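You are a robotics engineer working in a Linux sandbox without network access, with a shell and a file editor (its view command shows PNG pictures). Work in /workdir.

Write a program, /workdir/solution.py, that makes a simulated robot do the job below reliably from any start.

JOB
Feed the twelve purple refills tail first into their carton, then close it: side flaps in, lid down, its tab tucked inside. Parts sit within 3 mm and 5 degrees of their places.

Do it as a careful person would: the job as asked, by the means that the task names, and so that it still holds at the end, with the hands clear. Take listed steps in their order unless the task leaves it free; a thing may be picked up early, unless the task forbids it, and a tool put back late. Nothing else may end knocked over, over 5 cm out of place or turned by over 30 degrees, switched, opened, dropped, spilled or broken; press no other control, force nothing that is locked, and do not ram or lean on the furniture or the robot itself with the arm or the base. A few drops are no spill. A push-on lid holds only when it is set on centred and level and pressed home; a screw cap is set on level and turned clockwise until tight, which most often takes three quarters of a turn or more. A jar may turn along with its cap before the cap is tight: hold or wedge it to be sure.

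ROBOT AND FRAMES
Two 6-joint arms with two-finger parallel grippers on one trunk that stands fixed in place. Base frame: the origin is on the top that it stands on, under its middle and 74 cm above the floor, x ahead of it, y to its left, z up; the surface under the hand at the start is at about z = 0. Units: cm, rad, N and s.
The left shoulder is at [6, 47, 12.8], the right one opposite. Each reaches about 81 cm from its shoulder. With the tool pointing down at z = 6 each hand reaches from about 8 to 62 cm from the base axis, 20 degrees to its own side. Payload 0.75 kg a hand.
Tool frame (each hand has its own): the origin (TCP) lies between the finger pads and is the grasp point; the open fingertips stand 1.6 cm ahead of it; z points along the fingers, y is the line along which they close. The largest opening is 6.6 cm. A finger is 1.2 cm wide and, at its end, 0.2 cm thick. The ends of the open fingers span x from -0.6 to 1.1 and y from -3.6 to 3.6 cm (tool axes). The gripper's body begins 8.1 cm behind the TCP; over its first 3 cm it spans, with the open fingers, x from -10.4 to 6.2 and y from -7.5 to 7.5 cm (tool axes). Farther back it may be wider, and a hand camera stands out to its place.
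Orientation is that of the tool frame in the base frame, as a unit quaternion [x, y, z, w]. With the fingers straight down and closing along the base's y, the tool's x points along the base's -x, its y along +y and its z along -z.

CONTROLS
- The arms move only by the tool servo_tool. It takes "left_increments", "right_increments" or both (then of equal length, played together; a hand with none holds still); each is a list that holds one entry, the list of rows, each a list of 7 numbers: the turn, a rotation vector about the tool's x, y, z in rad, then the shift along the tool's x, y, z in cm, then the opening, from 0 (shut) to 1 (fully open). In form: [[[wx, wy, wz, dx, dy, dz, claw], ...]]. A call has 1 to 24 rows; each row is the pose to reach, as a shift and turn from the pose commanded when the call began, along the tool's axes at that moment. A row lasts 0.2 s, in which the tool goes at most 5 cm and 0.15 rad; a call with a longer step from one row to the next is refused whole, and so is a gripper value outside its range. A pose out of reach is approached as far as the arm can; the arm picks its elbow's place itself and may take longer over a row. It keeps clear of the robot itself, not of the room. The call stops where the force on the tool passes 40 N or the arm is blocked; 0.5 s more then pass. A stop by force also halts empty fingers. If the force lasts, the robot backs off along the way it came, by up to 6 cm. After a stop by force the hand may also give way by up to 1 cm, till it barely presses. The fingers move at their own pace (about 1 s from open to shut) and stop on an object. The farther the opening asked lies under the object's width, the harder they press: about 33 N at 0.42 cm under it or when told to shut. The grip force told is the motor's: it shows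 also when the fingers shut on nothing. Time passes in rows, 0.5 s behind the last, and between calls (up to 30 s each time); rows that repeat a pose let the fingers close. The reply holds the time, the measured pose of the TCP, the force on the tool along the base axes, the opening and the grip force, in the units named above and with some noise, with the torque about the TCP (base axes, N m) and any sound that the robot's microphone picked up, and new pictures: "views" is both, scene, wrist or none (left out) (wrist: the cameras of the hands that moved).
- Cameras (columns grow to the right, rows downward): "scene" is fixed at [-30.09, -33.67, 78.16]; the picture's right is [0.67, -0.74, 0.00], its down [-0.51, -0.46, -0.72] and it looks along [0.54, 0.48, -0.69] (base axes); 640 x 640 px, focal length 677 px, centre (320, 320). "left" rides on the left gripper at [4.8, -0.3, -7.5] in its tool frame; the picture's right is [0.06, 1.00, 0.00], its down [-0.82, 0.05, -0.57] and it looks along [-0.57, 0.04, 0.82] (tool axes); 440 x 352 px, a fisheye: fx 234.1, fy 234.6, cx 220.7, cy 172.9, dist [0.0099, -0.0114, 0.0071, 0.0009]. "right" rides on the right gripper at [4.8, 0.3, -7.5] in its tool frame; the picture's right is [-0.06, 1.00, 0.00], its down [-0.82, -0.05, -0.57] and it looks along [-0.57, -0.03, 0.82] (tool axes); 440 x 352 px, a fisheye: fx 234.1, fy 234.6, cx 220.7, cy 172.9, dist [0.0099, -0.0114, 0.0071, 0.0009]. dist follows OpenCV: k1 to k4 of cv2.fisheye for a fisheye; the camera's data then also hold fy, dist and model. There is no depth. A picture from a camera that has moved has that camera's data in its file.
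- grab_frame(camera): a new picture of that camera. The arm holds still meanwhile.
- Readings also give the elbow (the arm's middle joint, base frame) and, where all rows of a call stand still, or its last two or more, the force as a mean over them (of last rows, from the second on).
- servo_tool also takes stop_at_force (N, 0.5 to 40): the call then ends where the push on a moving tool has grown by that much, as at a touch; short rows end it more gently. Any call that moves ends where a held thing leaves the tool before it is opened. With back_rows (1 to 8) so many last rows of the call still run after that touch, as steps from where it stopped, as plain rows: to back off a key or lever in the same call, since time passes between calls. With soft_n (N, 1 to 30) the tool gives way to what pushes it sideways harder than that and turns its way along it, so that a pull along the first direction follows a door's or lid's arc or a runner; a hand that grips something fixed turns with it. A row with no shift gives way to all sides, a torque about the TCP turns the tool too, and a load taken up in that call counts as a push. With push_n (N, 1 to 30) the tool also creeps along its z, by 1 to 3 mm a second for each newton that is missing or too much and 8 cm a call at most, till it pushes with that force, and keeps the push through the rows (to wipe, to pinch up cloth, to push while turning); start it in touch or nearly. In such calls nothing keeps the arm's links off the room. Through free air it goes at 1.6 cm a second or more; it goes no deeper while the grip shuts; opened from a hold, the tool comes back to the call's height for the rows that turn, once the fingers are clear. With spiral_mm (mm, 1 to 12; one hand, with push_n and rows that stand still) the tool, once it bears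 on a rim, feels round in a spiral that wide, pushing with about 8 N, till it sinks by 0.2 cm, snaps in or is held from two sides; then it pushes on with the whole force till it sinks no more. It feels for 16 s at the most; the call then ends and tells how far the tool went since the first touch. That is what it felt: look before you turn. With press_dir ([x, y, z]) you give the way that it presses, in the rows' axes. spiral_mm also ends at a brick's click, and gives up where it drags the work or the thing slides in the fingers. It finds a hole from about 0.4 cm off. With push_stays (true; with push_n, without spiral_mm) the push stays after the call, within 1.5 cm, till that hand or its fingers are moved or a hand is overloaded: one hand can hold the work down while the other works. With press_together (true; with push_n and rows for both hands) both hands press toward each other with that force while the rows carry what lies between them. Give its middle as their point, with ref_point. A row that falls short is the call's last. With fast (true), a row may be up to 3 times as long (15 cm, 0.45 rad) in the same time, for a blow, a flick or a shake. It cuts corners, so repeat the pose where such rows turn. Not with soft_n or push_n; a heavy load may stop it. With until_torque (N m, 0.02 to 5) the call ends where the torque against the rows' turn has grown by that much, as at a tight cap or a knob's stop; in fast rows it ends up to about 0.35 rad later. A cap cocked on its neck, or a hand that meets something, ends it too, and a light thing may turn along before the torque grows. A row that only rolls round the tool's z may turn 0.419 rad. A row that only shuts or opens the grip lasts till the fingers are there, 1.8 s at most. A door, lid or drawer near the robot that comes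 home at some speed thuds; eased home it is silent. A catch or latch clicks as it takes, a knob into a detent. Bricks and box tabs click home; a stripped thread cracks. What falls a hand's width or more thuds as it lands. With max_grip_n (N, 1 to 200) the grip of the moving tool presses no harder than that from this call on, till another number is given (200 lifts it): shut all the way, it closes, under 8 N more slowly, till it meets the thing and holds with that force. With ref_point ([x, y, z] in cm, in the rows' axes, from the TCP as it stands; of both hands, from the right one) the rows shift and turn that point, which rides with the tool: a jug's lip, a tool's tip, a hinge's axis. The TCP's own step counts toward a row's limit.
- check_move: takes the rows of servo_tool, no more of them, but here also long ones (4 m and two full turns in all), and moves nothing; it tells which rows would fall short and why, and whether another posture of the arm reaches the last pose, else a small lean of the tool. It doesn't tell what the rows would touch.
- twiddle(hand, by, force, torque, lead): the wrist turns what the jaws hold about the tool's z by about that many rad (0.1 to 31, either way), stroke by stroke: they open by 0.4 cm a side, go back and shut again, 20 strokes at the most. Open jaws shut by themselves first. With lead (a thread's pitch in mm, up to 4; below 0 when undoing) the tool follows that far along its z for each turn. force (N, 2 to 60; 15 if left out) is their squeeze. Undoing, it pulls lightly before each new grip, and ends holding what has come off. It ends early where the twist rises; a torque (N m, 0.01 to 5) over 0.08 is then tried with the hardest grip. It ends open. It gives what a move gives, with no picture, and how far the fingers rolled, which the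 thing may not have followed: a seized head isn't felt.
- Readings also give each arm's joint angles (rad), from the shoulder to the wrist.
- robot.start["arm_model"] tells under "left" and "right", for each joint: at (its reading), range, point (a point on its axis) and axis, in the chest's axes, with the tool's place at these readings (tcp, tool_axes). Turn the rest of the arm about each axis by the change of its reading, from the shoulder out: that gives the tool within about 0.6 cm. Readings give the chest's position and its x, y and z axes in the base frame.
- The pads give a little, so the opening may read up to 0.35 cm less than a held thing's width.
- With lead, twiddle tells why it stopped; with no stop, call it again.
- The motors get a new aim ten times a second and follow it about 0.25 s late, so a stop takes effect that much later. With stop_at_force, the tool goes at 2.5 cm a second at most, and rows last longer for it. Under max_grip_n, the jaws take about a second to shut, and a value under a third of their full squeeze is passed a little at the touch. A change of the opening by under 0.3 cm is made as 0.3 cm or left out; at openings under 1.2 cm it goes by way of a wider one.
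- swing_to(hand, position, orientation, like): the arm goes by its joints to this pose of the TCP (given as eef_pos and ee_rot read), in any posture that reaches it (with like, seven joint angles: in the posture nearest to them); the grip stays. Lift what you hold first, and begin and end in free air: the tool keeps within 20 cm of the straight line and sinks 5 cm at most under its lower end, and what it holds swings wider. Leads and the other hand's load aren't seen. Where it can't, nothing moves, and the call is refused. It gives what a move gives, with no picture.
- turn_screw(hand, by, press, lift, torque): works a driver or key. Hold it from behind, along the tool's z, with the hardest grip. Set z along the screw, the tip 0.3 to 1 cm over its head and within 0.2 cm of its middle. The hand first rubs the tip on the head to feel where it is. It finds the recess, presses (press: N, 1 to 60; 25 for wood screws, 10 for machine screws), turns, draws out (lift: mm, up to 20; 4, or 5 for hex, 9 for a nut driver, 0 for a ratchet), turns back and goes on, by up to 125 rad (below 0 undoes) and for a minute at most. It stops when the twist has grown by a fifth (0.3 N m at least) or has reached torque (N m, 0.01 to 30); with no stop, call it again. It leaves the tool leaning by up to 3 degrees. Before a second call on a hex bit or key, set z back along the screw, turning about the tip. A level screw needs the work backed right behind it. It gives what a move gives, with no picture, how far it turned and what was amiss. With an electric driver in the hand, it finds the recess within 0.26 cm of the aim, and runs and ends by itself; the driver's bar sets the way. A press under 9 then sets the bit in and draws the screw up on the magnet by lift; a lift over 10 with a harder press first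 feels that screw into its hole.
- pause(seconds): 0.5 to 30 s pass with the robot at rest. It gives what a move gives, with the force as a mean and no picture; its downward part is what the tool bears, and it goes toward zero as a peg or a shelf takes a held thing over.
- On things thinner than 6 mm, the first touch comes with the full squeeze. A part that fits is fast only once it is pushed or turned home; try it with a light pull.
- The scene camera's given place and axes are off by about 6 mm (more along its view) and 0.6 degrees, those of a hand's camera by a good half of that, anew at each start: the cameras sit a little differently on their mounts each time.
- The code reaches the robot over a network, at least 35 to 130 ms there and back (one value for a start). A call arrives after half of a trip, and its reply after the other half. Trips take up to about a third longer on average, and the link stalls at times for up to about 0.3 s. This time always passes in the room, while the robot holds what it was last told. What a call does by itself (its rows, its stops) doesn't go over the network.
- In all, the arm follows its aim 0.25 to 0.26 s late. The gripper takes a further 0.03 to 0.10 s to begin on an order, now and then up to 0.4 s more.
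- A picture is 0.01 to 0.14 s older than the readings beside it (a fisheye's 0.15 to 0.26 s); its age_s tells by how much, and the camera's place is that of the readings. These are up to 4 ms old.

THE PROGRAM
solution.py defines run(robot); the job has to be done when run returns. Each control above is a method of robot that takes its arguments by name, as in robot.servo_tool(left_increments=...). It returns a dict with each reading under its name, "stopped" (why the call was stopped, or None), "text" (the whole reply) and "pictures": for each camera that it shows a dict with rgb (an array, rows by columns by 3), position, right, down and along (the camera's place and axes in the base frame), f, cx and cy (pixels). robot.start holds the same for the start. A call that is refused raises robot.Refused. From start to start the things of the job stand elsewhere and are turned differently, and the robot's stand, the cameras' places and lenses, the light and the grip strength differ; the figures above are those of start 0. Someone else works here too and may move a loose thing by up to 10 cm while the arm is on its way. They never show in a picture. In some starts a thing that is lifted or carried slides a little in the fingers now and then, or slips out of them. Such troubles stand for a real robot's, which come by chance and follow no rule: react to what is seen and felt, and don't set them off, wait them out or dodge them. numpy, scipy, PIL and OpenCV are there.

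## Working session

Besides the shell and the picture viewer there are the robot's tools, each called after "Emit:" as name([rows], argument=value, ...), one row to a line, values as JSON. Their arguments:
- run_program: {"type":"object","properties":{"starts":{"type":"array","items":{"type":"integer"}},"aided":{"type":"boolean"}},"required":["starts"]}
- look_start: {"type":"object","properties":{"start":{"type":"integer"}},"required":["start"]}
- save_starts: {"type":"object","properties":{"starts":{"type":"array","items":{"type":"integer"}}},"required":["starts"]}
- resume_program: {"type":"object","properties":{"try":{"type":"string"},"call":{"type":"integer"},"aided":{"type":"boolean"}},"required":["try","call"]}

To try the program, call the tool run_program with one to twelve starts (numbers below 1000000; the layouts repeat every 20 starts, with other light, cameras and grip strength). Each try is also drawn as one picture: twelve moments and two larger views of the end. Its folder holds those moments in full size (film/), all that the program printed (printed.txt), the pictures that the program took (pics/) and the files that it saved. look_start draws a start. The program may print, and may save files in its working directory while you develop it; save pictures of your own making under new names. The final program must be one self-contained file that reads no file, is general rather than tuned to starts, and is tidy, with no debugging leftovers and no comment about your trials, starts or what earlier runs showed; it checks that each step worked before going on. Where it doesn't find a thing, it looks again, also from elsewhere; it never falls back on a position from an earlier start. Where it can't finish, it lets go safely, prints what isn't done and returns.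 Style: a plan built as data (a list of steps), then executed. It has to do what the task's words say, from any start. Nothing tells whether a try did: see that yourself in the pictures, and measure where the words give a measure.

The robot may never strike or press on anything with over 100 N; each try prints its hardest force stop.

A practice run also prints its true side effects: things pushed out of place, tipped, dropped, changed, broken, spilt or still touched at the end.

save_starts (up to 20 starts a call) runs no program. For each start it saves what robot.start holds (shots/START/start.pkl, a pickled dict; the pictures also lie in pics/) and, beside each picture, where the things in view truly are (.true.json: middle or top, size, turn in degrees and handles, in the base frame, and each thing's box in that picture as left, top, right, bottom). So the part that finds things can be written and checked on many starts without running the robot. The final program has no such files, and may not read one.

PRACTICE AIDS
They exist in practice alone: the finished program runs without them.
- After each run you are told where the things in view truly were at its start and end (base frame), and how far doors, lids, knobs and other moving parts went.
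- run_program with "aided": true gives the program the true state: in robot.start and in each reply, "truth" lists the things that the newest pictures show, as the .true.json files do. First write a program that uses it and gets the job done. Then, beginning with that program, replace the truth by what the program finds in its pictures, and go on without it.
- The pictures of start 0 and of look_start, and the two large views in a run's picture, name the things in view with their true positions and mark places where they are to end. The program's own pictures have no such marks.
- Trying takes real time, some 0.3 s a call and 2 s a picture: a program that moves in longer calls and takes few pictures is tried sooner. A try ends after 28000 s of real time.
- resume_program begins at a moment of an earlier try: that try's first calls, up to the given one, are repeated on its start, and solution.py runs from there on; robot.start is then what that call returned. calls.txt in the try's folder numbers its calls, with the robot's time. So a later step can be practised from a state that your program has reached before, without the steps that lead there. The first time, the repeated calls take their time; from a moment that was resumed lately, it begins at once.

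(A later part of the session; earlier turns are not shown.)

```bash
cd /workdir && cat src/b_board.py src/c_arm.py
```

```text
# ---------------------------------------------------------------- the work board

RIM, HALF_X, HALF_Y = 20.1, 2.27, 2.63     # the carton's mouth
FLOOR = 1.5                                # the carton's floor
FLAP, LID, TAB = 1.85, 4.1, 1.3            # lengths from the creases
LENGTH, WIDTH, SLOT_FOOT = 18.0, 2.7, 1.3  # a refill, and where its tail stands in a rack
SLOTS = [(x, side * y) for y in (22.5, 18.0, 13.5) for x in (-4.0, 4.0) for side in (1, -1)]

# The mat, the carton's holder and the four racks, as pairs of opposite corners.
BLOCKS = np.array([((-8.37, -26.86, 0.829), (8.37, 26.86, 0.83)),
                   ((-3.83, -4.22, 0.83), (3.83, 4.22, 6.97))]
                  + [((x - 1.62, y - 7.21, 0.83), (x + 1.62, y + 7.21, 6.02))
                     for x in (-4, 4) for y in (-18, 18)])
CARTON = [((-2.5, -2.85, 6), (2.5, 2.85, 20.2)), ((-2.1, -3.7, 20), (2.3, 3.7, 22)),
          ((2, -2.8, 20), (3.4, 2.8, 22.5)), ((3, -2.8, 21.5), (5.3, 2.8, 25))]
EDGE_NOISE = 1.5                           # px, allowing for errors that neighbours share
EDGE_BIAS = 0.48                           # px by which wood bleeds into the mat


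def block_edges(step):
    """Points along all edges of the blocks, their directions and their blocks' numbers."""
    rows = []
    for i, (low, high) in enumerate(BLOCKS):
        for a in range(3):
            u, v = (a + 1) % 3, (a + 2) % 3
            n = max(1, int((high[a] - low[a]) / step))
            for pu in (low[u], high[u]):
                for pv in (low[v], high[v]):
                    part = np.zeros((n, 7))
                    part[:, a] = low[a] + (high[a] - low[a]) * (np.arange(n) + 0.5) / n
                    part[:, u], part[:, v], part[:, 3 + a], part[:, 6] = pu, pv, 1, i
                    rows.append(part)
    rows = np.concatenate(rows)
    return rows[:, :3], rows[:, 3:6], rows[:, 6].astype(int)


EDGES = block_edges(0.6)


def first_hit(origin, rays, boxes):
    """The number of the box that each ray meets first (-1: none), and the distance."""
    d = np.where(abs(rays) < 1e-9, 1e-9, rays)[:, None, :]
    a, b = (boxes[None, :, 0] - origin) / d, (boxes[None, :, 1] - origin) / d
    near, far = np.minimum(a, b).max(-1), np.maximum(a, b).min(-1)
    t = np.where((near < far) & (near > 0), near, 1e3)
    return np.where(t.min(1) < 1e3, t.argmin(1), -1), t.min(1)


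def solids(slots):
    """The blocks and all that stands on them and may hide them."""
    refills = [((x - 0.3, y - 1.45, 6), (x + 0.3, y + 1.45, 19.4)) for x, y in slots]
    return np.concatenate([BLOCKS, np.array(CARTON + refills, float)])


def outline(camera, slots, free):
    """Edge points at which wood borders on the mat in this view, with normals toward the wood."""
    points, tangents, block = EDGES
    low, high = BLOCKS[block, 0], BLOCKS[block, 1]
    facing = ((points <= low + 1e-6) & (camera.p < low)) | ((points >= high - 1e-6) & (camera.p > high))
    uv, n, scale = camera.normals(points, tangents)
    keep = np.where(block == 0, points[:, 2] >= high[:, 2] - 1e-6, facing.sum(1) == 1)
    keep &= ((points - camera.p) @ camera.R[:, 2] > 1) & (scale > 0.6)
    keep &= ((uv > 4) & (uv < np.array(free.shape[::-1]) - 5)).all(1) & (sample(free, uv) > 0.5)
    points, uv, n, block, facing = points[keep], uv[keep], n[keep], block[keep], facing[keep]
    ahead, behind = (first_hit(camera.p, camera.rays(uv + s * n), solids(slots))[0] for s in (2.5, -2.5))
    keep = (ahead == 0) != (behind == 0)
    keep &= np.where(ahead == 0, behind, ahead) == np.where(block == 0, -1, block)
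    n = n * np.where(ahead == 0, -1, 1)[:, None]
    inward = camera.rays(uv + 2 * n)
    beside = camera.p + inward * first_hit(camera.p, inward, BLOCKS)[1][:, None]
    keep &= (block == 0) | ((abs(beside - points) * facing).sum(1) < 0.01)
    return points[keep], uv[keep], n[keep]


def contrast(image, free, uv, normals, gap):
    """Mean rise of the image across many candidate outlines at once."""
    def pick(source, q):
        return source[np.clip(q[..., 1] + 0.5, 0, source.shape[0] - 1).astype(int),
                      np.clip(q[..., 0] + 0.5, 0, source.shape[1] - 1).astype(int)]
    rise = pick(image, uv + gap * normals) - pick(image, uv - gap * normals)
    limit = 0.5 * np.ptp(np.percentile(image, [10, 90]))
    return (np.clip(rise, -limit, limit) * pick(free, uv)).mean(-1)


def aim(camera, slots, free, span):
    """Turns the camera, by up to span degrees about each axis, onto the board's outline."""
    points, uv, n = (a[::2] for a in outline(camera, slots, np.ones_like(free)))
    if len(points) < 20:
        return camera
    steps = np.radians(np.arange(-span, span + 0.01, 1.0))
    grid = np.array([(a, b, c) for a in steps for b in steps for c in steps[::2]])
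    flow = np.stack([(camera.nudged(np.r_[0, 0, 0, camera.R @ e * 0.02]).project(points) - uv) / 0.02
                     for e in np.eye(3)], -1)
    score = contrast(blurred(warmth(camera.rgb), 1.5), free, uv + np.einsum("nij,gj->gni", flow, grid), n, 3)
    return camera.nudged(np.r_[0, 0, 0, camera.R @ grid[score.argmax()]])


def fit_board(camera, slots, free, prior, stiffness):
    """The camera laid onto the outline, the share of it that matches, and how firmly it holds."""
    image = warmth(camera.rgb)
    for reach in (8, 5, 3, 2, 2, 2):
        points, uv, n = outline(camera, slots, free)
        if len(points) < 40:
            return camera, 0.0, None
        offset, rise = steepest_rise(image, uv, n, reach)
        good = rise > max(2.0, 0.25 * np.percentile(rise, 75))
        strain = np.r_[camera.p - prior.p, turn_of(camera.R @ prior.R.T)]
        slopes = camera.slopes(points[good], n[good])
        step, rest = robust_step(slopes, offset[good] - EDGE_BIAS, max(0.5, reach / 4), stiffness, strain)
        camera = camera.nudged(step)
    slopes = slopes[abs(rest) < 0.7]
    return camera, len(slopes) / len(points), slopes.T @ slopes


def find_board(camera, slots, known=None):
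    """The scene camera placed in the board's frame, or None. Known is where it was placed last."""
    free = np.ones(camera.rgb.shape[:2], np.float32)
    image = blurred(warmth(camera.rgb), 2.5)
    middle = np.array([24.0, 0, 0])
    shifts = np.array([(x, y, 0) for x in np.arange(-16, 16.1) for y in np.arange(-20, 20.1)])
    guesses = []
    for yaw in np.radians(np.arange(-30, 31, 3)):
        R = turn([0, 0, yaw])
        view = camera.at(R.T @ (camera.p - middle), R.T @ camera.R)
        points, _, n = (a[::2] for a in outline(view, slots, free))
        if len(points) > 20:
            score = contrast(image, free, view.project(points + (shifts @ R)[:, None]), n, 4)
            guesses.append((score.max(), view.at(view.p - shifts[score.argmax()] @ R, view.R)))
    views = [view for _, view in sorted(guesses, key=lambda guess: -guess[0])[:3]]
    if known is not None:
        views.append(camera.at(known.p, known.R))
    fits = [fit_board(view, slots, free, view, np.diag([0.1] * 3 + [30.0] * 3)) for view in views]
    view, match, _ = max(fits, key=lambda fit: fit[1], default=(None, 0, None))
    return view if match > 0.45 else None


def board_frame(camera, view):
    """The board's origin and axes in the base frame, from one camera placed in both frames."""
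    R = camera.R @ view.R.T
    origin = camera.p - R @ view.p
    ray = unit(origin - camera.p)
    return origin - ray * origin[2] / ray[2], turn([0, 0, turn_of(R)[2]])


def colours(camera, points):
    """The picture's colours at a grid of points."""
    uv = camera.project(points).astype(np.float32)
    return cv2.remap(blurred(camera.rgb, 0.6), uv[..., 0], uv[..., 1], cv2.INTER_LINEAR)


def swing_of(view, head, up):
    """The turn about x by which a refill hangs out of line, from its stripes; None where none shows."""
    angles = np.radians(np.arange(-15, 15.01, 0.25))
    down, across = np.meshgrid(np.arange(5, 17, 0.15), np.arange(-2.2, 2.21, 0.1), indexing="ij")
    stripes = []
    for angle in angles:
        u = turn([angle, 0, 0]) @ up
        face = np.log(colours(view, head - down[..., None] * u + across[..., None] * np.cross(u, [1, 0, 0])) + 8)
        stripes.append(abs(np.median(np.diff(face, axis=1), axis=0)).sum() / 3)
    return angles[np.argmax(stripes)] if max(stripes) > 1.4 else None


def at_rim(x, y):
    return np.stack(np.broadcast_arrays(x, y, RIM), -1)


def patch(camera, xs, ys):
    """The colour of a rectangle at the height of the rim, relative to that of the mat."""
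    here, mat = (np.median(colours(camera, at_rim(np.linspace(*x, 8)[:, None], np.linspace(*y, 8))), axis=(0, 1))
                 for x, y in ((xs, ys), ((-0.5, 0.5), (4.8, 5.5))))
    return (here + 1) / (mat + 1)


def lid_angle(camera):
    """How far the lid stands open, in degrees. Seen from above, a raised lid widens from its hinge."""
    if patch(camera, (-1, 1.5), (-2, 1)).mean() < 1.7:
        return 90.0
    x = np.arange(-1.5, 2.1, 0.06)
    start, slope = (a.reshape(-1, 1) for a in np.meshgrid(np.arange(1.3, 3.2, 0.02), np.arange(-0.1, 0.6, 0.005)))
    y = start + slope * (HALF_X - x)
    width = widening = 0
    for side in (1, -1):
        inner, outer = (np.sqrt(colours(camera, at_rim(x, side * (y + gap)))) for gap in (-0.06, 0.06))
        best = np.linalg.norm((outer - inner).mean(1), axis=-1).argmax()
        width, widening = width + start[best, 0], widening + slope[best, 0]
    return np.degrees(np.arctan2(widening * (camera.p[2] - RIM), width + widening * (HALF_X - camera.p[0])))


def flap_shows(camera, side):
    """Whether, seen from above, plain card lies beside the mouth where the bluish mat should show."""
    red, _, blue = patch(camera, (0.6, 1.4), (3.25 * side, 3.5 * side))
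    return red > 1.14 * blue

# ---------------------------------------------------------------- the arms

OPENING = 6.6
# A finger's outline as its hand's camera sees it, wide open, in the tool frame.
FINGER = np.array([[1.852, 5.299, -3.171], [0.858, 3.332, 1.637], [-0.105, 3.286, 1.532], [-2.067, 3.772, -4.5]])
TIP = np.array([-0.1, 0, 1.55])            # the lowest corner of the shut fingers
POSTURE = [0.8, -0.4, 0, 2.0, 0.5, 0.9, 2.3]
DEAD_BAND = np.array([4, 8, 5.5, 3.5, 3.5, 3.5]) * 1e-3   # rad that a joint trails its aim by friction
SAG = 1.0                  # by which a hand hangs under its aim


class Trouble(Exception):
    """A step could not be done."""


class Dropped(Trouble):
    """The refill has left the fingers."""


def fit_fingers(given, brightness):
    """A hand camera laid onto the outline of its open fingers, and the share of the worse one that matches."""
    points, tangents = [], []
    for side in (1, -1):
        corners = FINGER * [1, side, 1]
        for i, (first, last, count) in enumerate([(0.05, 0.92, 14), (0.25, 0.75, 5), (0.04, 0.95, 24)]):
            edge = corners[i + 1] - corners[i]
            points += [corners[i] + t * edge for t in np.linspace(first, last, count)]
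            tangents += [side * unit(edge)] * count
    points, tangents = np.array(points), np.array(tangents)
    stiffness = np.diag(1 / np.array([0.9, 0.9, 1.2, 0.0105, 0.0105, 0.0105]) ** 2)
    strain = np.zeros(6)
    for reach in (20, 12, 6, 3, 2):
        camera = given.nudged(strain)
        uv, n, _ = camera.normals(points, tangents)
        offset, rise = steepest_rise(np.sqrt(brightness), uv, n, reach)
        good = rise > 0.3 * np.median(rise)
        step, rest = robust_step(camera.slopes(points[good], n[good]), offset[good],
                                 max(0.5, reach / 5), stiffness, strain)
        strain = strain + step
    good[good] = abs(rest) < 0.7
    return given.nudged(strain), good.reshape(2, -1).mean(1).min()


def past_fingers(mount, width):
    """1 where a hand's camera sees past its own fingers, else 0."""
    height, breadth = mount.rgb.shape[:2]
    free = np.ones((height, breadth), np.uint8)
    for side, far in ((1, breadth + 50), (-1, -50)):
        a, b, c, d = (FINGER - [0, (OPENING - width) / 2, 0]) * [1, side, 1]
        uv = mount.project([a, (a + b) / 2, b, c, d, d + 0.45 * (d - c)])
        corners = np.vstack([[far, uv[0, 1] - 12], uv[0] - [0, 10], uv[1:],
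                             [uv[-1, 0], height + 50], [far, height + 50]])
        cv2.fillPoly(free, [np.round(corners).astype(np.int32)], 0)
    return cv2.erode(free, np.ones((9, 9), np.uint8)).astype(np.float32)


class Offsets:
    """How far a hand truly is from its readings (a shift and a turn, base frame).

    This is a smooth function of the hand's pose, learnt from all its pictures as a Gaussian
    process. The board may drift meanwhile; its age counts how far it may have done so.
    """

    SPREAD = np.diag(np.array([1.2, 1.2, 1.2, 0.05, 0.05, 0.05]) ** 2)
    DRIFT = np.diag(np.array([0.01, 0.01, 0, 0, 0, 0.0002]) ** 2)

    def __init__(self):
        self.seen, self.firmness, self.pull = np.zeros((0, 13)), [], []
        self.weights, self.gain = np.zeros(0), np.zeros((0, 0))

    @staticmethod
    def key(p, R, age):
        return np.r_[p / 40, R.ravel() / 1.8, age][None]

    def kernel(self, a, b):
        d = cdist(a[:, :12], b[:, :12])
        smooth = 1 + np.exp(-d * d / 2) + 0.003 * np.exp(-3 * d)
        return np.kron(smooth, self.SPREAD) + np.kron(np.minimum.outer(a[:, 12], b[:, 12]), self.DRIFT)

    def mean(self, key):
        return self.kernel(key, self.seen) @ self.weights

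    def doubt(self, key):
        k = self.kernel(key, self.seen)
        return self.kernel(key, key) - k @ self.gain @ k.T

    def learn(self, key, offset, firmness):
        """Takes in the offset that a picture gave when weighed against what was known."""
        self.pull.append(firmness @ offset + np.linalg.solve(self.doubt(key), offset - self.mean(key)))
        self.firmness.append(firmness)
        self.seen = np.vstack([self.seen, key])
        firm = block_diag(*self.firmness)
        inverse = np.linalg.inv(np.eye(len(firm)) + firm @ self.kernel(self.seen, self.seen))
        self.weights, self.gain = inverse @ np.concatenate(self.pull), inverse @ firm


class Arm:
    """One arm, steered in the board's frame. Its camera tells how far the readings are off."""

    def __init__(self, cell, name):
        self.cell, self.name = cell, name
        self.side = 1 if name == "left" else -1
        start = cell.robot.start
        self.model = {key: np.array(value) for key, value in start["arm_model"][name].items()}
        camera, (p, R) = Camera(start["pictures"][name]), self.reading()
        self.given = self.mount = camera.at(R.T @ (camera.p - p), R.T @ camera.R)
        self.brightest = blurred(camera.rgb).mean(2)
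        self.offsets = Offsets()
        self.aim, self.slack, self.opening = self.reading(), np.zeros(6), OPENING
        self.meant = None          # where the last move led, had nothing held the tool back
        self.load = None

    def reading(self):
        state = self.cell.state
        return (np.array(state[self.name + "_eef_pos"], float),
                Rotation.from_quat(state[self.name + "_ee_rot"]).as_matrix())

    def width(self):
        return self.cell.state[self.name + "_grip_width"]

    def joints(self):
        return np.array(self.cell.state[self.name + "_joint angles"], float)

    def pose(self):
        """Where the tool truly is on the board."""
        p, R = self.reading()
        offset = self.offsets.mean(Offsets.key(p, R, self.cell.age))
        return self.cell.axes.T @ (p + offset[:3] - self.cell.origin), self.cell.axes.T @ turn(offset[3:]) @ R

    def as_read(self, p, R):
        """What the readings are where the tool truly is at this pose on the board."""
        true = read = self.cell.origin + self.cell.axes @ p, self.cell.axes @ R
        for _ in range(3):
            offset = self.offsets.mean(Offsets.key(*read, self.cell.age))
            read = true[0] - offset[:3], turn(-offset[3:]) @ true[1]
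        return read

    def tilted(self, tilt, roll=0.0):
        """Fingers closing along x, leaning by tilt toward this arm, their ends swung to +x by roll."""
        s, c = np.sin(np.radians(tilt)), np.cos(np.radians(tilt))
        return turn([0, -np.radians(roll), 0]) @ axes([0, -self.side * s, -c], [0, -self.side * c, s])

    def jacobian(self, joints):
        model, R, t, lines = self.model, np.eye(3), np.zeros(3), []
        for axis, point, angle in zip(model["axis"], model["point"], joints - model["at"]):
            lines.append((R @ axis, R @ point + t))
            step = turn(axis * angle)
            t, R = t + R @ (point - step @ point), R @ step
        tcp = R @ model["tcp"] + t
        return np.array([np.r_[np.cross(a, tcp - o), a] for a, o in lines if a.any()]).T

    def aims(self, start, way, speed, least=1):
        """Aims that lead the tool from start (as read) along the way, each joint's friction allowed for."""
        joints = self.joints()
        driven = self.model["axis"].any(1)
        p, R = start
        lead, lead_turn, slack = self.aim[0] - p, self.aim[1] @ R.T, self.slack
        for goal, goal_R in (self.as_read(*pose) for pose in way):
            step = np.r_[goal - p, turn_of(goal_R @ R.T)]
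            count = max(least, int(max(np.linalg.norm(step[:3]) / speed, np.linalg.norm(step[3:]) / 0.1)) + 1)
            for _ in range(count):
                p, R = p + step[:3] / count, turn(step[3:] / count) @ R
                J = self.jacobian(joints)
                change = np.linalg.lstsq(J, step / count, rcond=1e-4)[0]
                joints[driven] += change
                slack = np.where(abs(change) * count > 0.001, DEAD_BAND * np.sign(change), slack)
                extra = J @ (slack - self.slack)
                yield p + lead + extra[:3], turn(extra[3:]) @ lead_turn @ R, slack

    def play(self, aims, openings=None, **options):
        """Sends the aims, with an opening in cm for each; False where card sliding off a finger cut that short."""
        steps = list(zip(aims, openings or [self.opening] * len(aims)))
        for i in range(0, len(steps), 24):
            p0, R0 = self.aim
            part = steps[i:i + 24]
            rows = [np.r_[turn_of(R0.T @ R), R0.T @ (p - p0), opening / OPENING].tolist() for (p, R, _), opening in part]
            stopped = self.cell.call("servo_tool", **{self.name + "_increments": [rows]}, **options)["stopped"]
            (p, R, self.slack), self.opening = part[-1]
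            self.aim = self.reading() if stopped else (p, R)
            if stopped:
                self.meant = self.pose()
                if "held thing" not in stopped:
                    raise Trouble(stopped)
                if self.load is not None:
                    raise Dropped("the refill has slipped out")
                arm = self.cell.arms["left" if "left hand" in stopped else "right"]
                arm.aim = p, R = arm.reading()
                arm.play([(p + [0, 0, SAG], R, arm.slack)] * 2)
                return False
        return True

    def move(self, *way, speed=2.5, opening=None, **options):
        """Goes through the poses (position, axes) at speed cm a row."""
        if opening is not None:
            self.opening = opening
        aims = list(self.aims(self.reading(), way, speed))
        self.meant = way[-1]
        if not self.play(aims + aims[-1:], **options):
            self.move(way[-1], speed=speed)

    def glide(self, pose, opening=0.0, pressing=False, **options):
        """Goes slowly to the pose, the opening in step. A pressing tool does not make up for its lag."""
        aims = list(self.aims(self.as_read(*self.meant) if pressing else self.reading(), [pose], 1.0, 6))
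        openings = np.linspace(self.opening, opening, len(aims) + 1)[1:].tolist()
        self.meant = pose
        if not self.play(aims + aims[-1:], openings + [opening], **options):
            self.move(pose, speed=0.5)

    def miss(self, pose):
        """How far the tool is from the pose, in cm, a turn counted at 15 cm from it."""
        p, R = self.pose()
        return max(np.linalg.norm(p - pose[0]), 15 * np.linalg.norm(turn_of(pose[1] @ R.T)))

    def settle(self, pose, within=0.12, tries=3):
        for _ in range(tries):
            if self.miss(pose) < within:
                break
            self.move(pose, speed=1.5)
        self.meant = pose

    def creep(self, point, goal):
        """Edges a point of the tool frame to an x and y by shoulder and elbow, which slip least."""
        for _ in range(16):
            p, R = self.pose()
            gap = goal - (p + R @ point)[:2]
            if abs(gap).max() < 0.07:
                break
            J = self.jacobian(self.joints())[:, [0, 2]]
            motion = self.cell.axes.T @ (J[:3] + np.cross(J[3:].T, self.reading()[1] @ point).T)
            change = np.linalg.solve(motion[:2], gap)
            change = np.where(abs(change) > 0.001, np.clip(change, -0.003, 0.003), 0)
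            slack = self.slack.copy()
            slack[[0, 2]] = np.where(change, DEAD_BAND[[0, 2]] * np.sign(change), slack[[0, 2]])
            step = J @ (change + 0.3 * (slack - self.slack)[[0, 2]])
            self.play([(self.aim[0] + step[:3], turn(step[3:]) @ self.aim[1], slack)] * 2)

    def grip(self, opening, rows=4, **options):
        self.opening = opening
        self.play([(*self.aim, self.slack)] * rows, **options)

    def swing(self, pose):
        p, R = self.as_read(*pose)
        self.cell.call("swing_to", hand=self.name, position=p.tolist(), like=POSTURE,
                       orientation=Rotation.from_matrix(R).as_quat().tolist())
        self.cell.call("pause", seconds=1)
        self.aim, self.slack = (p, R), np.zeros(6)

    def calibrate(self):
        """Finds how the camera sits on the hand. Only the fingers stay dark in all pictures."""
        self.brightest = np.maximum(self.brightest, blurred(self.camera().rgb).mean(2))
        self.mount, match = fit_fingers(self.given, self.brightest)
        if match < 0.7:
            raise Trouble(f"the {self.name} hand's camera does not make out its fingers")

    def camera(self):
        """A new picture, placed on the board by the readings."""
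        p, R = self.pose()
        return Camera(self.cell.picture(self.name)).at(p + R @ self.mount.p, R @ self.mount.R)

    def locate(self):
        """Corrects the readings by a picture of the board; returns the camera, or None."""
        cell, guess = self.cell, self.camera()
        p, R = self.reading()
        key, free = Offsets.key(p, R, cell.age), past_fingers(self.mount, self.width())
        to_nudge = np.kron(np.eye(2), cell.axes.T)
        to_nudge[:3, 3:] = cell.axes.T @ np.cross(np.eye(3), R @ self.mount.p).T
        doubt = to_nudge @ self.offsets.doubt(key) @ to_nudge.T
        span = min(9, int(np.degrees(3 * np.sqrt(doubt.diagonal()[3:].max()))))
        start = aim(guess, cell.slots, free, span) if span > 1 else guess
        camera, match, firmness = fit_board(start, cell.slots, free, guess, EDGE_NOISE ** 2 * np.linalg.inv(doubt))
        if match < 0.6:
            return None
        true_R = cell.axes @ camera.R @ self.mount.R.T
        offset = np.r_[cell.origin + cell.axes @ camera.p - true_R @ self.mount.p - p, turn_of(true_R @ R.T)]
        self.offsets.learn(key, offset, to_nudge.T @ firmness @ to_nudge / EDGE_NOISE ** 2)
        cell.age += 1
        return camera

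    def look(self):
        """Like locate, for places where the hand must not go on unless it has seen the board."""
        camera = self.locate() or self.locate()
        if camera is None:
            raise Trouble(f"the {self.name} hand's camera does not find the board")
        return camera


class Cell:
    """The robot, its newest readings and what is known of the board."""

    def __init__(self, robot):
        self.robot, self.state = robot, dict(robot.start)
        self.origin, self.axes, self.view = np.zeros(3), np.eye(3), None
        self.slots, self.age = list(SLOTS), 0
        self.arms = {name: Arm(self, name) for name in ("left", "right")}

    def call(self, control, **arguments):
        reply = getattr(self.robot, control)(**arguments)
        self.state.update(reply)
        return reply

    def picture(self, camera):
        return self.call("grab_frame", camera=camera)["pictures"][camera]

    def survey(self):
        """A new scene picture placed in the board's frame, which follows the board where that has moved."""
        camera, known = Camera(self.picture("scene")), self.view
        view = find_board(camera, self.slots, known)
        if view is None:
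            return known and camera.at(known.p, known.R)
        ends = np.array([[0, 22, 6], [0, -22, 6]])
        moved = known is not None and abs(view.project(ends) - known.project(ends)).max() > 2.5
        if known is None or moved:
            self.view, (self.origin, self.axes) = view, board_frame(camera, view)
        if moved:
            self.age += 2500
            raise Trouble("the board has moved")
        return view
```

```bash
cd /workdir && cat src/d_job.py
```

```text
# ---------------------------------------------------------------- getting ready

STEEP, FLAT = 40, 68       # degrees by which the fingers lean from straight down


def steep(arm, x, y, z):
    """A pose with y counted toward the arm's own side."""
    return np.array([x, y * arm.side, z], float), arm.tilted(STEEP)


def park(arm):
    arm.move(steep(arm, 0, 25, 29), opening=OPENING)


def find_work(cell, attempt):
    if cell.survey() is None:
        for arm in cell.arms.values():
            arm.move((np.array([30 - 6 * attempt, arm.side * (26 + 6 * attempt), 36]), arm.pose()[1]))
        raise Trouble("the board is not in view")


def take_posture(cell, attempt):
    """Brings each hand over its own racks, in the posture in which it works."""
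    for arm in cell.arms.values():
        p, R = arm.pose()
        arm.move((np.array([8, arm.side * max(22, abs(p[1])), 33]), R))
    for arm in cell.arms.values():
        view = steep(arm, 0, 20 - 3 * attempt, 30 + attempt)
        arm.swing(view)
        arm.calibrate()
        arm.locate()
        arm.settle(view, 0.3)
        arm.look()
    for arm in cell.arms.values():
        park(arm)


def learn_offsets(cell, attempt, hand):
    """Looks at the board from where the hand will let a refill go, and from where it will hold one up."""
    arm = cell.arms[hand]
    arm.move(steep(arm, 0, 10, 29), steep(arm, -1, -1, 27))
    arm.look()
    arm.move(steep(arm, -1, -1, 38.5))
    arm.look()
    park(arm)


# ---------------------------------------------------------------- the refills

GRASP = 18.0               # the height at which a refill is taken from its rack
CARRY = 22.8               # the height at which a refill's tail travels
LEAN = 2.1                 # degrees by which a refill is set down leaning toward the hinge


class Load:
    """A refill that hangs by its head in an arm's fingers: its tail and its axis in the tool frame."""

    def __init__(self, arm, slot):
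        self.arm, self.slot = arm, slot
        p, R = arm.pose()
        self.tail = R.T @ (np.array([*slot, SLOT_FOOT]) - p) * [1, 0, 1]
        self.up = unit(R[2] * [1, 0, 1])

    def where(self):
        p, R = self.arm.pose()
        return p + R @ self.tail, R @ self.up

    def pose(self, tail, lean=0.0):
        R = turn([0, np.radians(lean), 0]) @ axes([0, 0, 1], [0, 1, 0]) @ axes(self.up, self.arm.tilted(STEEP)[1]).T
        return np.asarray(tail, float) - R @ self.tail, R

    def bring(self, goal, within, tries, speed, lean=0.0):
        for _ in range(tries):
            tail, up = self.where()
            if (abs(tail - goal) < within).all() and abs(up[:2] - [np.radians(lean), 0]).max() < 0.011:
                break
            self.arm.move(self.pose(goal, lean), speed=speed)

    def inspect(self, view):
        """Checks in a scene picture that the refill is there and hangs as it was taken."""
        tail, up = self.where()
        angle = swing_of(view, tail + LENGTH * up, up)
        if angle is None and self.arm.width() < 0.08:
            raise Dropped("the fingers hold no refill")
        if angle is not None and abs(angle) > np.radians(3.5):
            swung = turn(self.arm.pose()[1][0] * [0, angle, 0])
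            self.tail, self.up = swung @ self.tail, swung @ self.up
            raise Trouble("the refill has swung in the fingers")


def pick(arm):
    """Draws the outermost refill on the arm's side out of its rack."""
    slot = next((slot for slot in arm.cell.slots if slot[1] * arm.side > 0), None)
    if slot is None:
        raise Trouble("no refill is left in the racks on this side")
    x, y = slot[0], abs(slot[1])
    over, head = steep(arm, x, y + 0.6, 22.3), steep(arm, x, y + 0.6, GRASP)
    arm.move(steep(arm, x, y, 26), over, opening=2.6)
    arm.cell.survey()
    arm.look()
    arm.settle(over, 0.3, 1)
    arm.move(head, speed=1.2)
    arm.settle(head, 0.15, 2)
    arm.look()
    arm.grip(0, 5)
    arm.load = Load(arm, slot)
    arm.cell.slots.remove(slot)
    p, R = arm.pose()
    arm.move((p + [0, 0, 6], R), speed=1.2)


def enter(load, x, y):
    """Carries the refill over the flap, and dips its tail into the mouth at x and y."""
    arm = load.arm
    here = load.where()[0]
    arm.move(load.pose([*here[:2], CARRY]))
    arm.move(load.pose([x, np.clip(here[1], -7, 7), CARRY]), load.pose([x, y, CARRY]))
    arm.move(load.pose([x, y, RIM + 1.4]), speed=1)
    view = arm.cell.survey()
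    arm.look()
    load.inspect(view)
    load.bring([x, y, RIM + 0.8], [0.15, 0.2, 0.6], 6, 1)
    arm.move(load.pose([x, y, RIM - 1.8]), speed=0.5)
    if load.where()[0][2] > RIM - 1.1:
        arm.move(load.pose(load.where()[0] - [0, 0, 0.8]), speed=0.5)
    if load.where()[0][2] > RIM - 1.0:
        raise Trouble("the refill's tail has caught at the mouth")


def lower(load, x, y, height):
    """Slides the refill down in front of the others, and sets its tail over x and y."""
    arm = load.arm
    mouth, low, out = load.where()[0][0], max(x - 0.4, -2.1), np.sign(y)
    middle = mouth + (low - mouth) * (0.5 if low < mouth else 0.3)
    arm.move(load.pose([mouth, 0.9 * out, 17]), load.pose([middle, 1.05 * out, 14], 0.5),
             load.pose([low, 1.1 * out, 8], 1.3), load.pose([low, 1.1 * out, height + 0.9], LEAN), speed=0.8)
    arm.locate()
    load.bring([max(x - 0.25, -2.1), 1.1 * out, height], [0.25, 0.2, 0.3], 3, 0.4, LEAN)
    if load.where()[0][2] > height + 1:
        raise Trouble("the refill does not slide down")
    arm.creep(load.tail, [x, y])


def let_go(arm, tight):
    """Opens a little and draws off. A refill that a tight place holds up is taken again and pushed down."""
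    arm.load = None
    arm.grip(0.8)
    p, R = arm.pose()
    if tight:
        arm.grip(0)
        arm.move((p - [0, 0, 0.9], R), speed=0.5)
        arm.grip(0.8)
    arm.move((p + [0, 0, 2.5], R), speed=1)
    arm.move(steep(arm, 0.3, 0, 26), opening=5.3)
    arm.locate()
    arm.move(steep(arm, 0, 12, 27))


def feed(cell, attempt, hand, mouth, place, height):
    """One refill from its rack to its place, which is in the row across from the hand."""
    arm = cell.arms[hand]
    for other in cell.arms.values():
        if other is not arm and abs(other.pose()[0][1]) < 22:
            park(other)
    try:
        if arm.load is None:
            pick(arm)
        enter(arm.load, max(mouth - 0.3 * attempt, -1.8), -0.6 * arm.side)
    except Dropped:
        cell.slots.insert(0, arm.load.slot)
        arm.load = None
        raise
    with suppress(Dropped):        # from here on, it can only fall into the carton
        lower(arm.load, place, -1.22 * arm.side, height)
    let_go(arm, tight=place < -1.9)


# ---------------------------------------------------------------- the closure

PINCH = 4.45               # the opening that stands the tab upright under the lid


def fingertip(arm, R, x, y, height, opening):
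    """The pose that has the front finger's lowest corner at x and y, and that high over the rim."""
    across = R[:, 1] * np.sign(R[0, 1])
    return np.array([x, y * arm.side, RIM + height]) + across * opening / 2 - R @ TIP, R


def flat(arm, x, y, height, opening=0.0, twist=10):
    """Fingers that come from the side, twisted so that the back one is the higher."""
    return fingertip(arm, arm.tilted(FLAT) @ turn([0, 0, np.radians(twist) * arm.side]), x, y, height, opening)


def astride(arm, x, height, opening, roll):
    """Fingers astride the lid, rolled so that the back one reaches down to the carton's wall."""
    return fingertip(arm, arm.tilted(STEEP, -roll), x, 0, height, opening)


def stand_by(arm):
    arm.move((np.array([0, 14 * arm.side, 27]), arm.tilted(FLAT)), opening=OPENING)


def view_from_above(arm):
    arm.move(steep(arm, 0, -1, 27), opening=OPENING)
    return arm.look()


def fold_flap(cell, attempt, hand, x, opening, twist):
    """Sweeps the flap on the hand's side inward with the front finger, which stays on it."""
    arm = cell.arms[hand]
    stand_by(arm)
    cell.survey()
    arm.look()
    arm.move(flat(arm, -3, 6, 2, OPENING, twist))
    arm.locate()
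    outside, bent, down = (flat(arm, x, y, height, opening, twist) for y, height in ((5, 1.3), (2.3, 1.3), (1.4, 0.55)))
    arm.move(outside, opening=opening)
    arm.locate()
    arm.settle(outside)
    arm.move(bent, speed=0.5)
    arm.move(down, speed=0.5)
    arm.locate()
    arm.settle(down)
    if np.linalg.norm(arm.pose()[0] - down[0]) > 0.7:
        raise Trouble("the finger has not got onto the flap")


def meet_lid(arm):
    """Comes from behind the half-shut lid and leans on it."""
    arm.move(flat(arm, 1.9, 4, 3.4), opening=0)
    arm.move(flat(arm, 1.7, 1.2, 3.3))
    arm.settle(flat(arm, 1.7, 1.2, 3.3))
    arm.glide(flat(arm, 0.1, 1.2, 2.3), pressing=True)


def lid_under(arm):
    """The angle, in degrees, of a lid that leans against the arm's fingertips."""
    p, R = arm.pose()
    x, _, z = p + R @ TIP
    return np.degrees(np.arctan2(z - RIM - 0.33, 2.65 - x))


def press_lid(arm, depth):
    """Presses until the lid lies flat, and takes the hand away."""
    for extra in (0, 0.5, 1):
        arm.glide(flat(arm, -1.2, 1.2, depth - extra), pressing=True)
        if lid_under(arm) < 1.8:
            break
    arm.glide(flat(arm, -1.2, 1.2, 3), pressing=True)
    stand_by(arm)


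def lower_lid(cell, attempt):
    """The left hand's back finger draws the lid over the flaps; the right hand then presses it flat."""
    left, right = cell.arms.values()
    for x, opening, twist in ((-0.6, 4.0, 20), (-0.7, 3.0, 24), (-0.9, 2.1, 24)):
        left.glide(flat(left, x, 1.4, 0.55, opening, twist), opening)
    right.move(flat(right, -0.9, 2.8, 0.9), speed=0.5)
    right.move(flat(right, -0.9, 5, 1.5), speed=1)
    meet_lid(right)
    left.move(flat(left, -0.9, 3, 0.8, 2.8, 24), opening=2.8, speed=0.5)
    left.move(flat(left, -1.2, 5.5, 1.2, 2.8, 24), speed=1)
    right.glide(flat(right, -0.7, 1.2, 1.4), pressing=True)
    press_lid(right, 0.1)
    left.move(steep(left, 0, 7, 27))
    camera = view_from_above(left)
    if lid_angle(camera) > 62 or flap_shows(camera, 1) or flap_shows(camera, -1):
        raise Trouble("the lid does not lie over both flaps")


def hold_lid(arm, height):
    """Holds the lid ajar under the fingertips."""
    arm.move(flat(arm, -3, 6, 3.4, OPENING), opening=OPENING)
    arm.locate()
    meet_lid(arm)
    arm.glide(flat(arm, -0.8, 1.2, height), pressing=True)
    arm.locate()
    arm.settle(flat(arm, -0.8, 1.2, height))


def pinch_tab(arm, holder, overlap):
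    """Squeezes gently from the tab's edge to the back wall, while the holder lets the crease rise.

    The front finger reaches down past a straight tab's edge by overlap, so that its pad takes it.
    """
    above = astride(arm, -3.65, 3.8, OPENING, 15)
    arm.move((above[0] + [0, 4 * arm.side, 0.6], above[1]))
    arm.locate()
    arm.move(above)
    arm.locate()
    arm.settle(above)
    lid = np.radians(lid_under(holder))
    height = np.clip(LID * np.sin(lid) + TAB * np.sin(lid - 0.21) - overlap, 0.5, 1.3)
    beside = astride(arm, -3.55, height, OPENING, 15)
    arm.move(beside, speed=0.8)
    arm.locate()
    arm.settle(beside)
    arm.glide(astride(arm, -2.85, height - 0.15, 5.4, 15), 5.4, pressing=True, max_grip_n=5)
    arm.glide(astride(arm, -2.3, 0.6, PINCH, 13), PINCH, pressing=True)
    for _ in range(4):
        if arm.width() > PINCH + 0.3 and lid_under(holder) < 28:
            p, R = holder.pose()
            holder.move((p + [0, 0, 0.3], R), speed=0.3)
            arm.grip(PINCH, 6)
    if arm.width() > PINCH + 0.3:
        raise Trouble("the tab does not fold")
    arm.glide(astride(arm, -2.1, 0.35, PINCH, 11), PINCH, max_grip_n=1.5)


def sink_tab(arm, pincher):
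    """Lowers the lid until the pinched tab has entered behind the front wall; the pinch then lets go."""
    if lid_under(arm) > 31:
        raise Trouble("the lid stands too high to be pressed")
    arm.glide(flat(arm, -1.0, 1.2, 0.3))
    if lid_under(arm) > 14:
        pincher.grip(PINCH + 0.32)
        arm.glide(flat(arm, -1.0, 1.2, 0), pressing=True)
    if lid_under(arm) > 16:
        raise Trouble("the lid does not go down")
    pincher.glide(astride(pincher, -2.5, 1.5, 5.4, 12), 5.4, pressing=True)
    pincher.move(steep(pincher, 0, 4, 26), opening=OPENING, max_grip_n=200)


def tuck_tab(cell, attempt):
    """The right hand holds the lid ajar, the left pinches the tab under, and the right presses both home."""
    left, right = cell.arms.values()
    height, overlap = (1.4, 0.5) if attempt % 4 == 0 else (1.5, 0.9)     # a tab that was bent before hangs lower
    tucked = attempt > 0 and lid_angle(view_from_above(left)) < 8
    left.move(steep(left, 0, 12, 28), opening=OPENING)
    cell.survey()
    hold_lid(right, height)
    if not tucked:
        pinch_tab(left, right, overlap)
        sink_tab(right, left)
    press_lid(right, -0.3)
    cell.call("pause", seconds=2)
    if lid_angle(view_from_above(left)) > 8:
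        raise Trouble("the lid springs open, so its tab is not inside")


def clear_hands(cell, attempt):
    for arm in cell.arms.values():
        park(arm)


# ---------------------------------------------------------------- the plan

Step = namedtuple("Step", "words action arguments tries")

# The carton fills from the hinge forward, the two rows taking turns to go first.
# Each refill: the hand, the x at which it enters, the x of its tail, and the height it is let go at.
REFILLS = [(("left", "right", "right", "left")[n % 4], min(-0.2, 0.22 - 0.17 * n),
            min(1.0, 1.15 - 0.59 * (n // 2) - 0.2 * (n % 2)), 5.6 if n < 4 else 5.1) for n in range(12)]

PLAN = [
    Step("find the board", find_work, (), 4),
    Step("bring the hands over the racks", take_posture, (), 3),
    Step("sight the carton with the left hand", learn_offsets, ("left",), 3),
    Step("sight the carton with the right hand", learn_offsets, ("right",), 3),
    *(Step(f"feed refill {n + 1}", feed, refill, 5) for n, refill in enumerate(REFILLS)),
    Step("fold in the right flap", fold_flap, ("right", -0.9, 0.0, 10), 3),
    Step("fold in the left flap", fold_flap, ("left", -0.6, OPENING, 16), 3),
    Step("bring the lid down", lower_lid, (), 1),
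    Step("tuck in the tab", tuck_tab, (), 8),
    Step("clear the hands", clear_hands, (), 2),
]


def withdraw(arm):
    """Lifts the hand straight up, clear of the work; an empty hand first loosens its fingers."""
    p, R = arm.pose()
    if arm.load is None:
        arm.grip(min(OPENING, arm.width() + 1), max_grip_n=200)
        lifted = p + [0, 0, max(0.0, 27 - p[2])]
        arm.move((lifted, R), (lifted + [0, 5 * arm.side * (abs(p[1]) < 10), 0], R), speed=1)
    else:
        arm.move((p + [0, 0, max(0.0, CARRY - arm.load.where()[0][2])], R), speed=1)


def put_back(arm):
    """Stands the refill in hand in its rack again."""
    load = arm.load
    here, (x, y) = load.where()[0], load.slot
    arm.move(*(load.pose([*spot, CARRY]) for spot in ((-1, here[1]), (-1, 7 * arm.side), (x, y))))
    arm.move(load.pose([x, y, 7]), speed=1.2)
    arm.creep(load.tail, [x, y])
    arm.move(load.pose([x, y, SLOT_FOOT + 0.5]), speed=0.5)
    arm.load = None
    withdraw(arm)


def carry_out(cell, step):
    """Tries a step until it has worked; False where it never does."""
    for attempt in range(step.tries):
        try:
            step.action(cell, attempt, *step.arguments)
            return True
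        except (Trouble, cell.robot.Refused) as trouble:
            print(f"{step.words}: {trouble}")
        for arm in reversed(cell.arms.values()):
            if arm.name in step.arguments or not step.arguments:
                with suppress(Trouble, cell.robot.Refused):
                    withdraw(arm)
    return False


def run(robot):
    cell = Cell(robot)
    for number, step in enumerate(PLAN):
        if not carry_out(cell, step):
            for arm in cell.arms.values():
                with suppress(Trouble, robot.Refused):
                    withdraw(arm)
                    if arm.load is not None:
                        put_back(arm)
            print("Not done:", "; ".join(left.words for left in PLAN[number:]))
            return
    print("Done: twelve refills are in the carton, and it is closed.")
```

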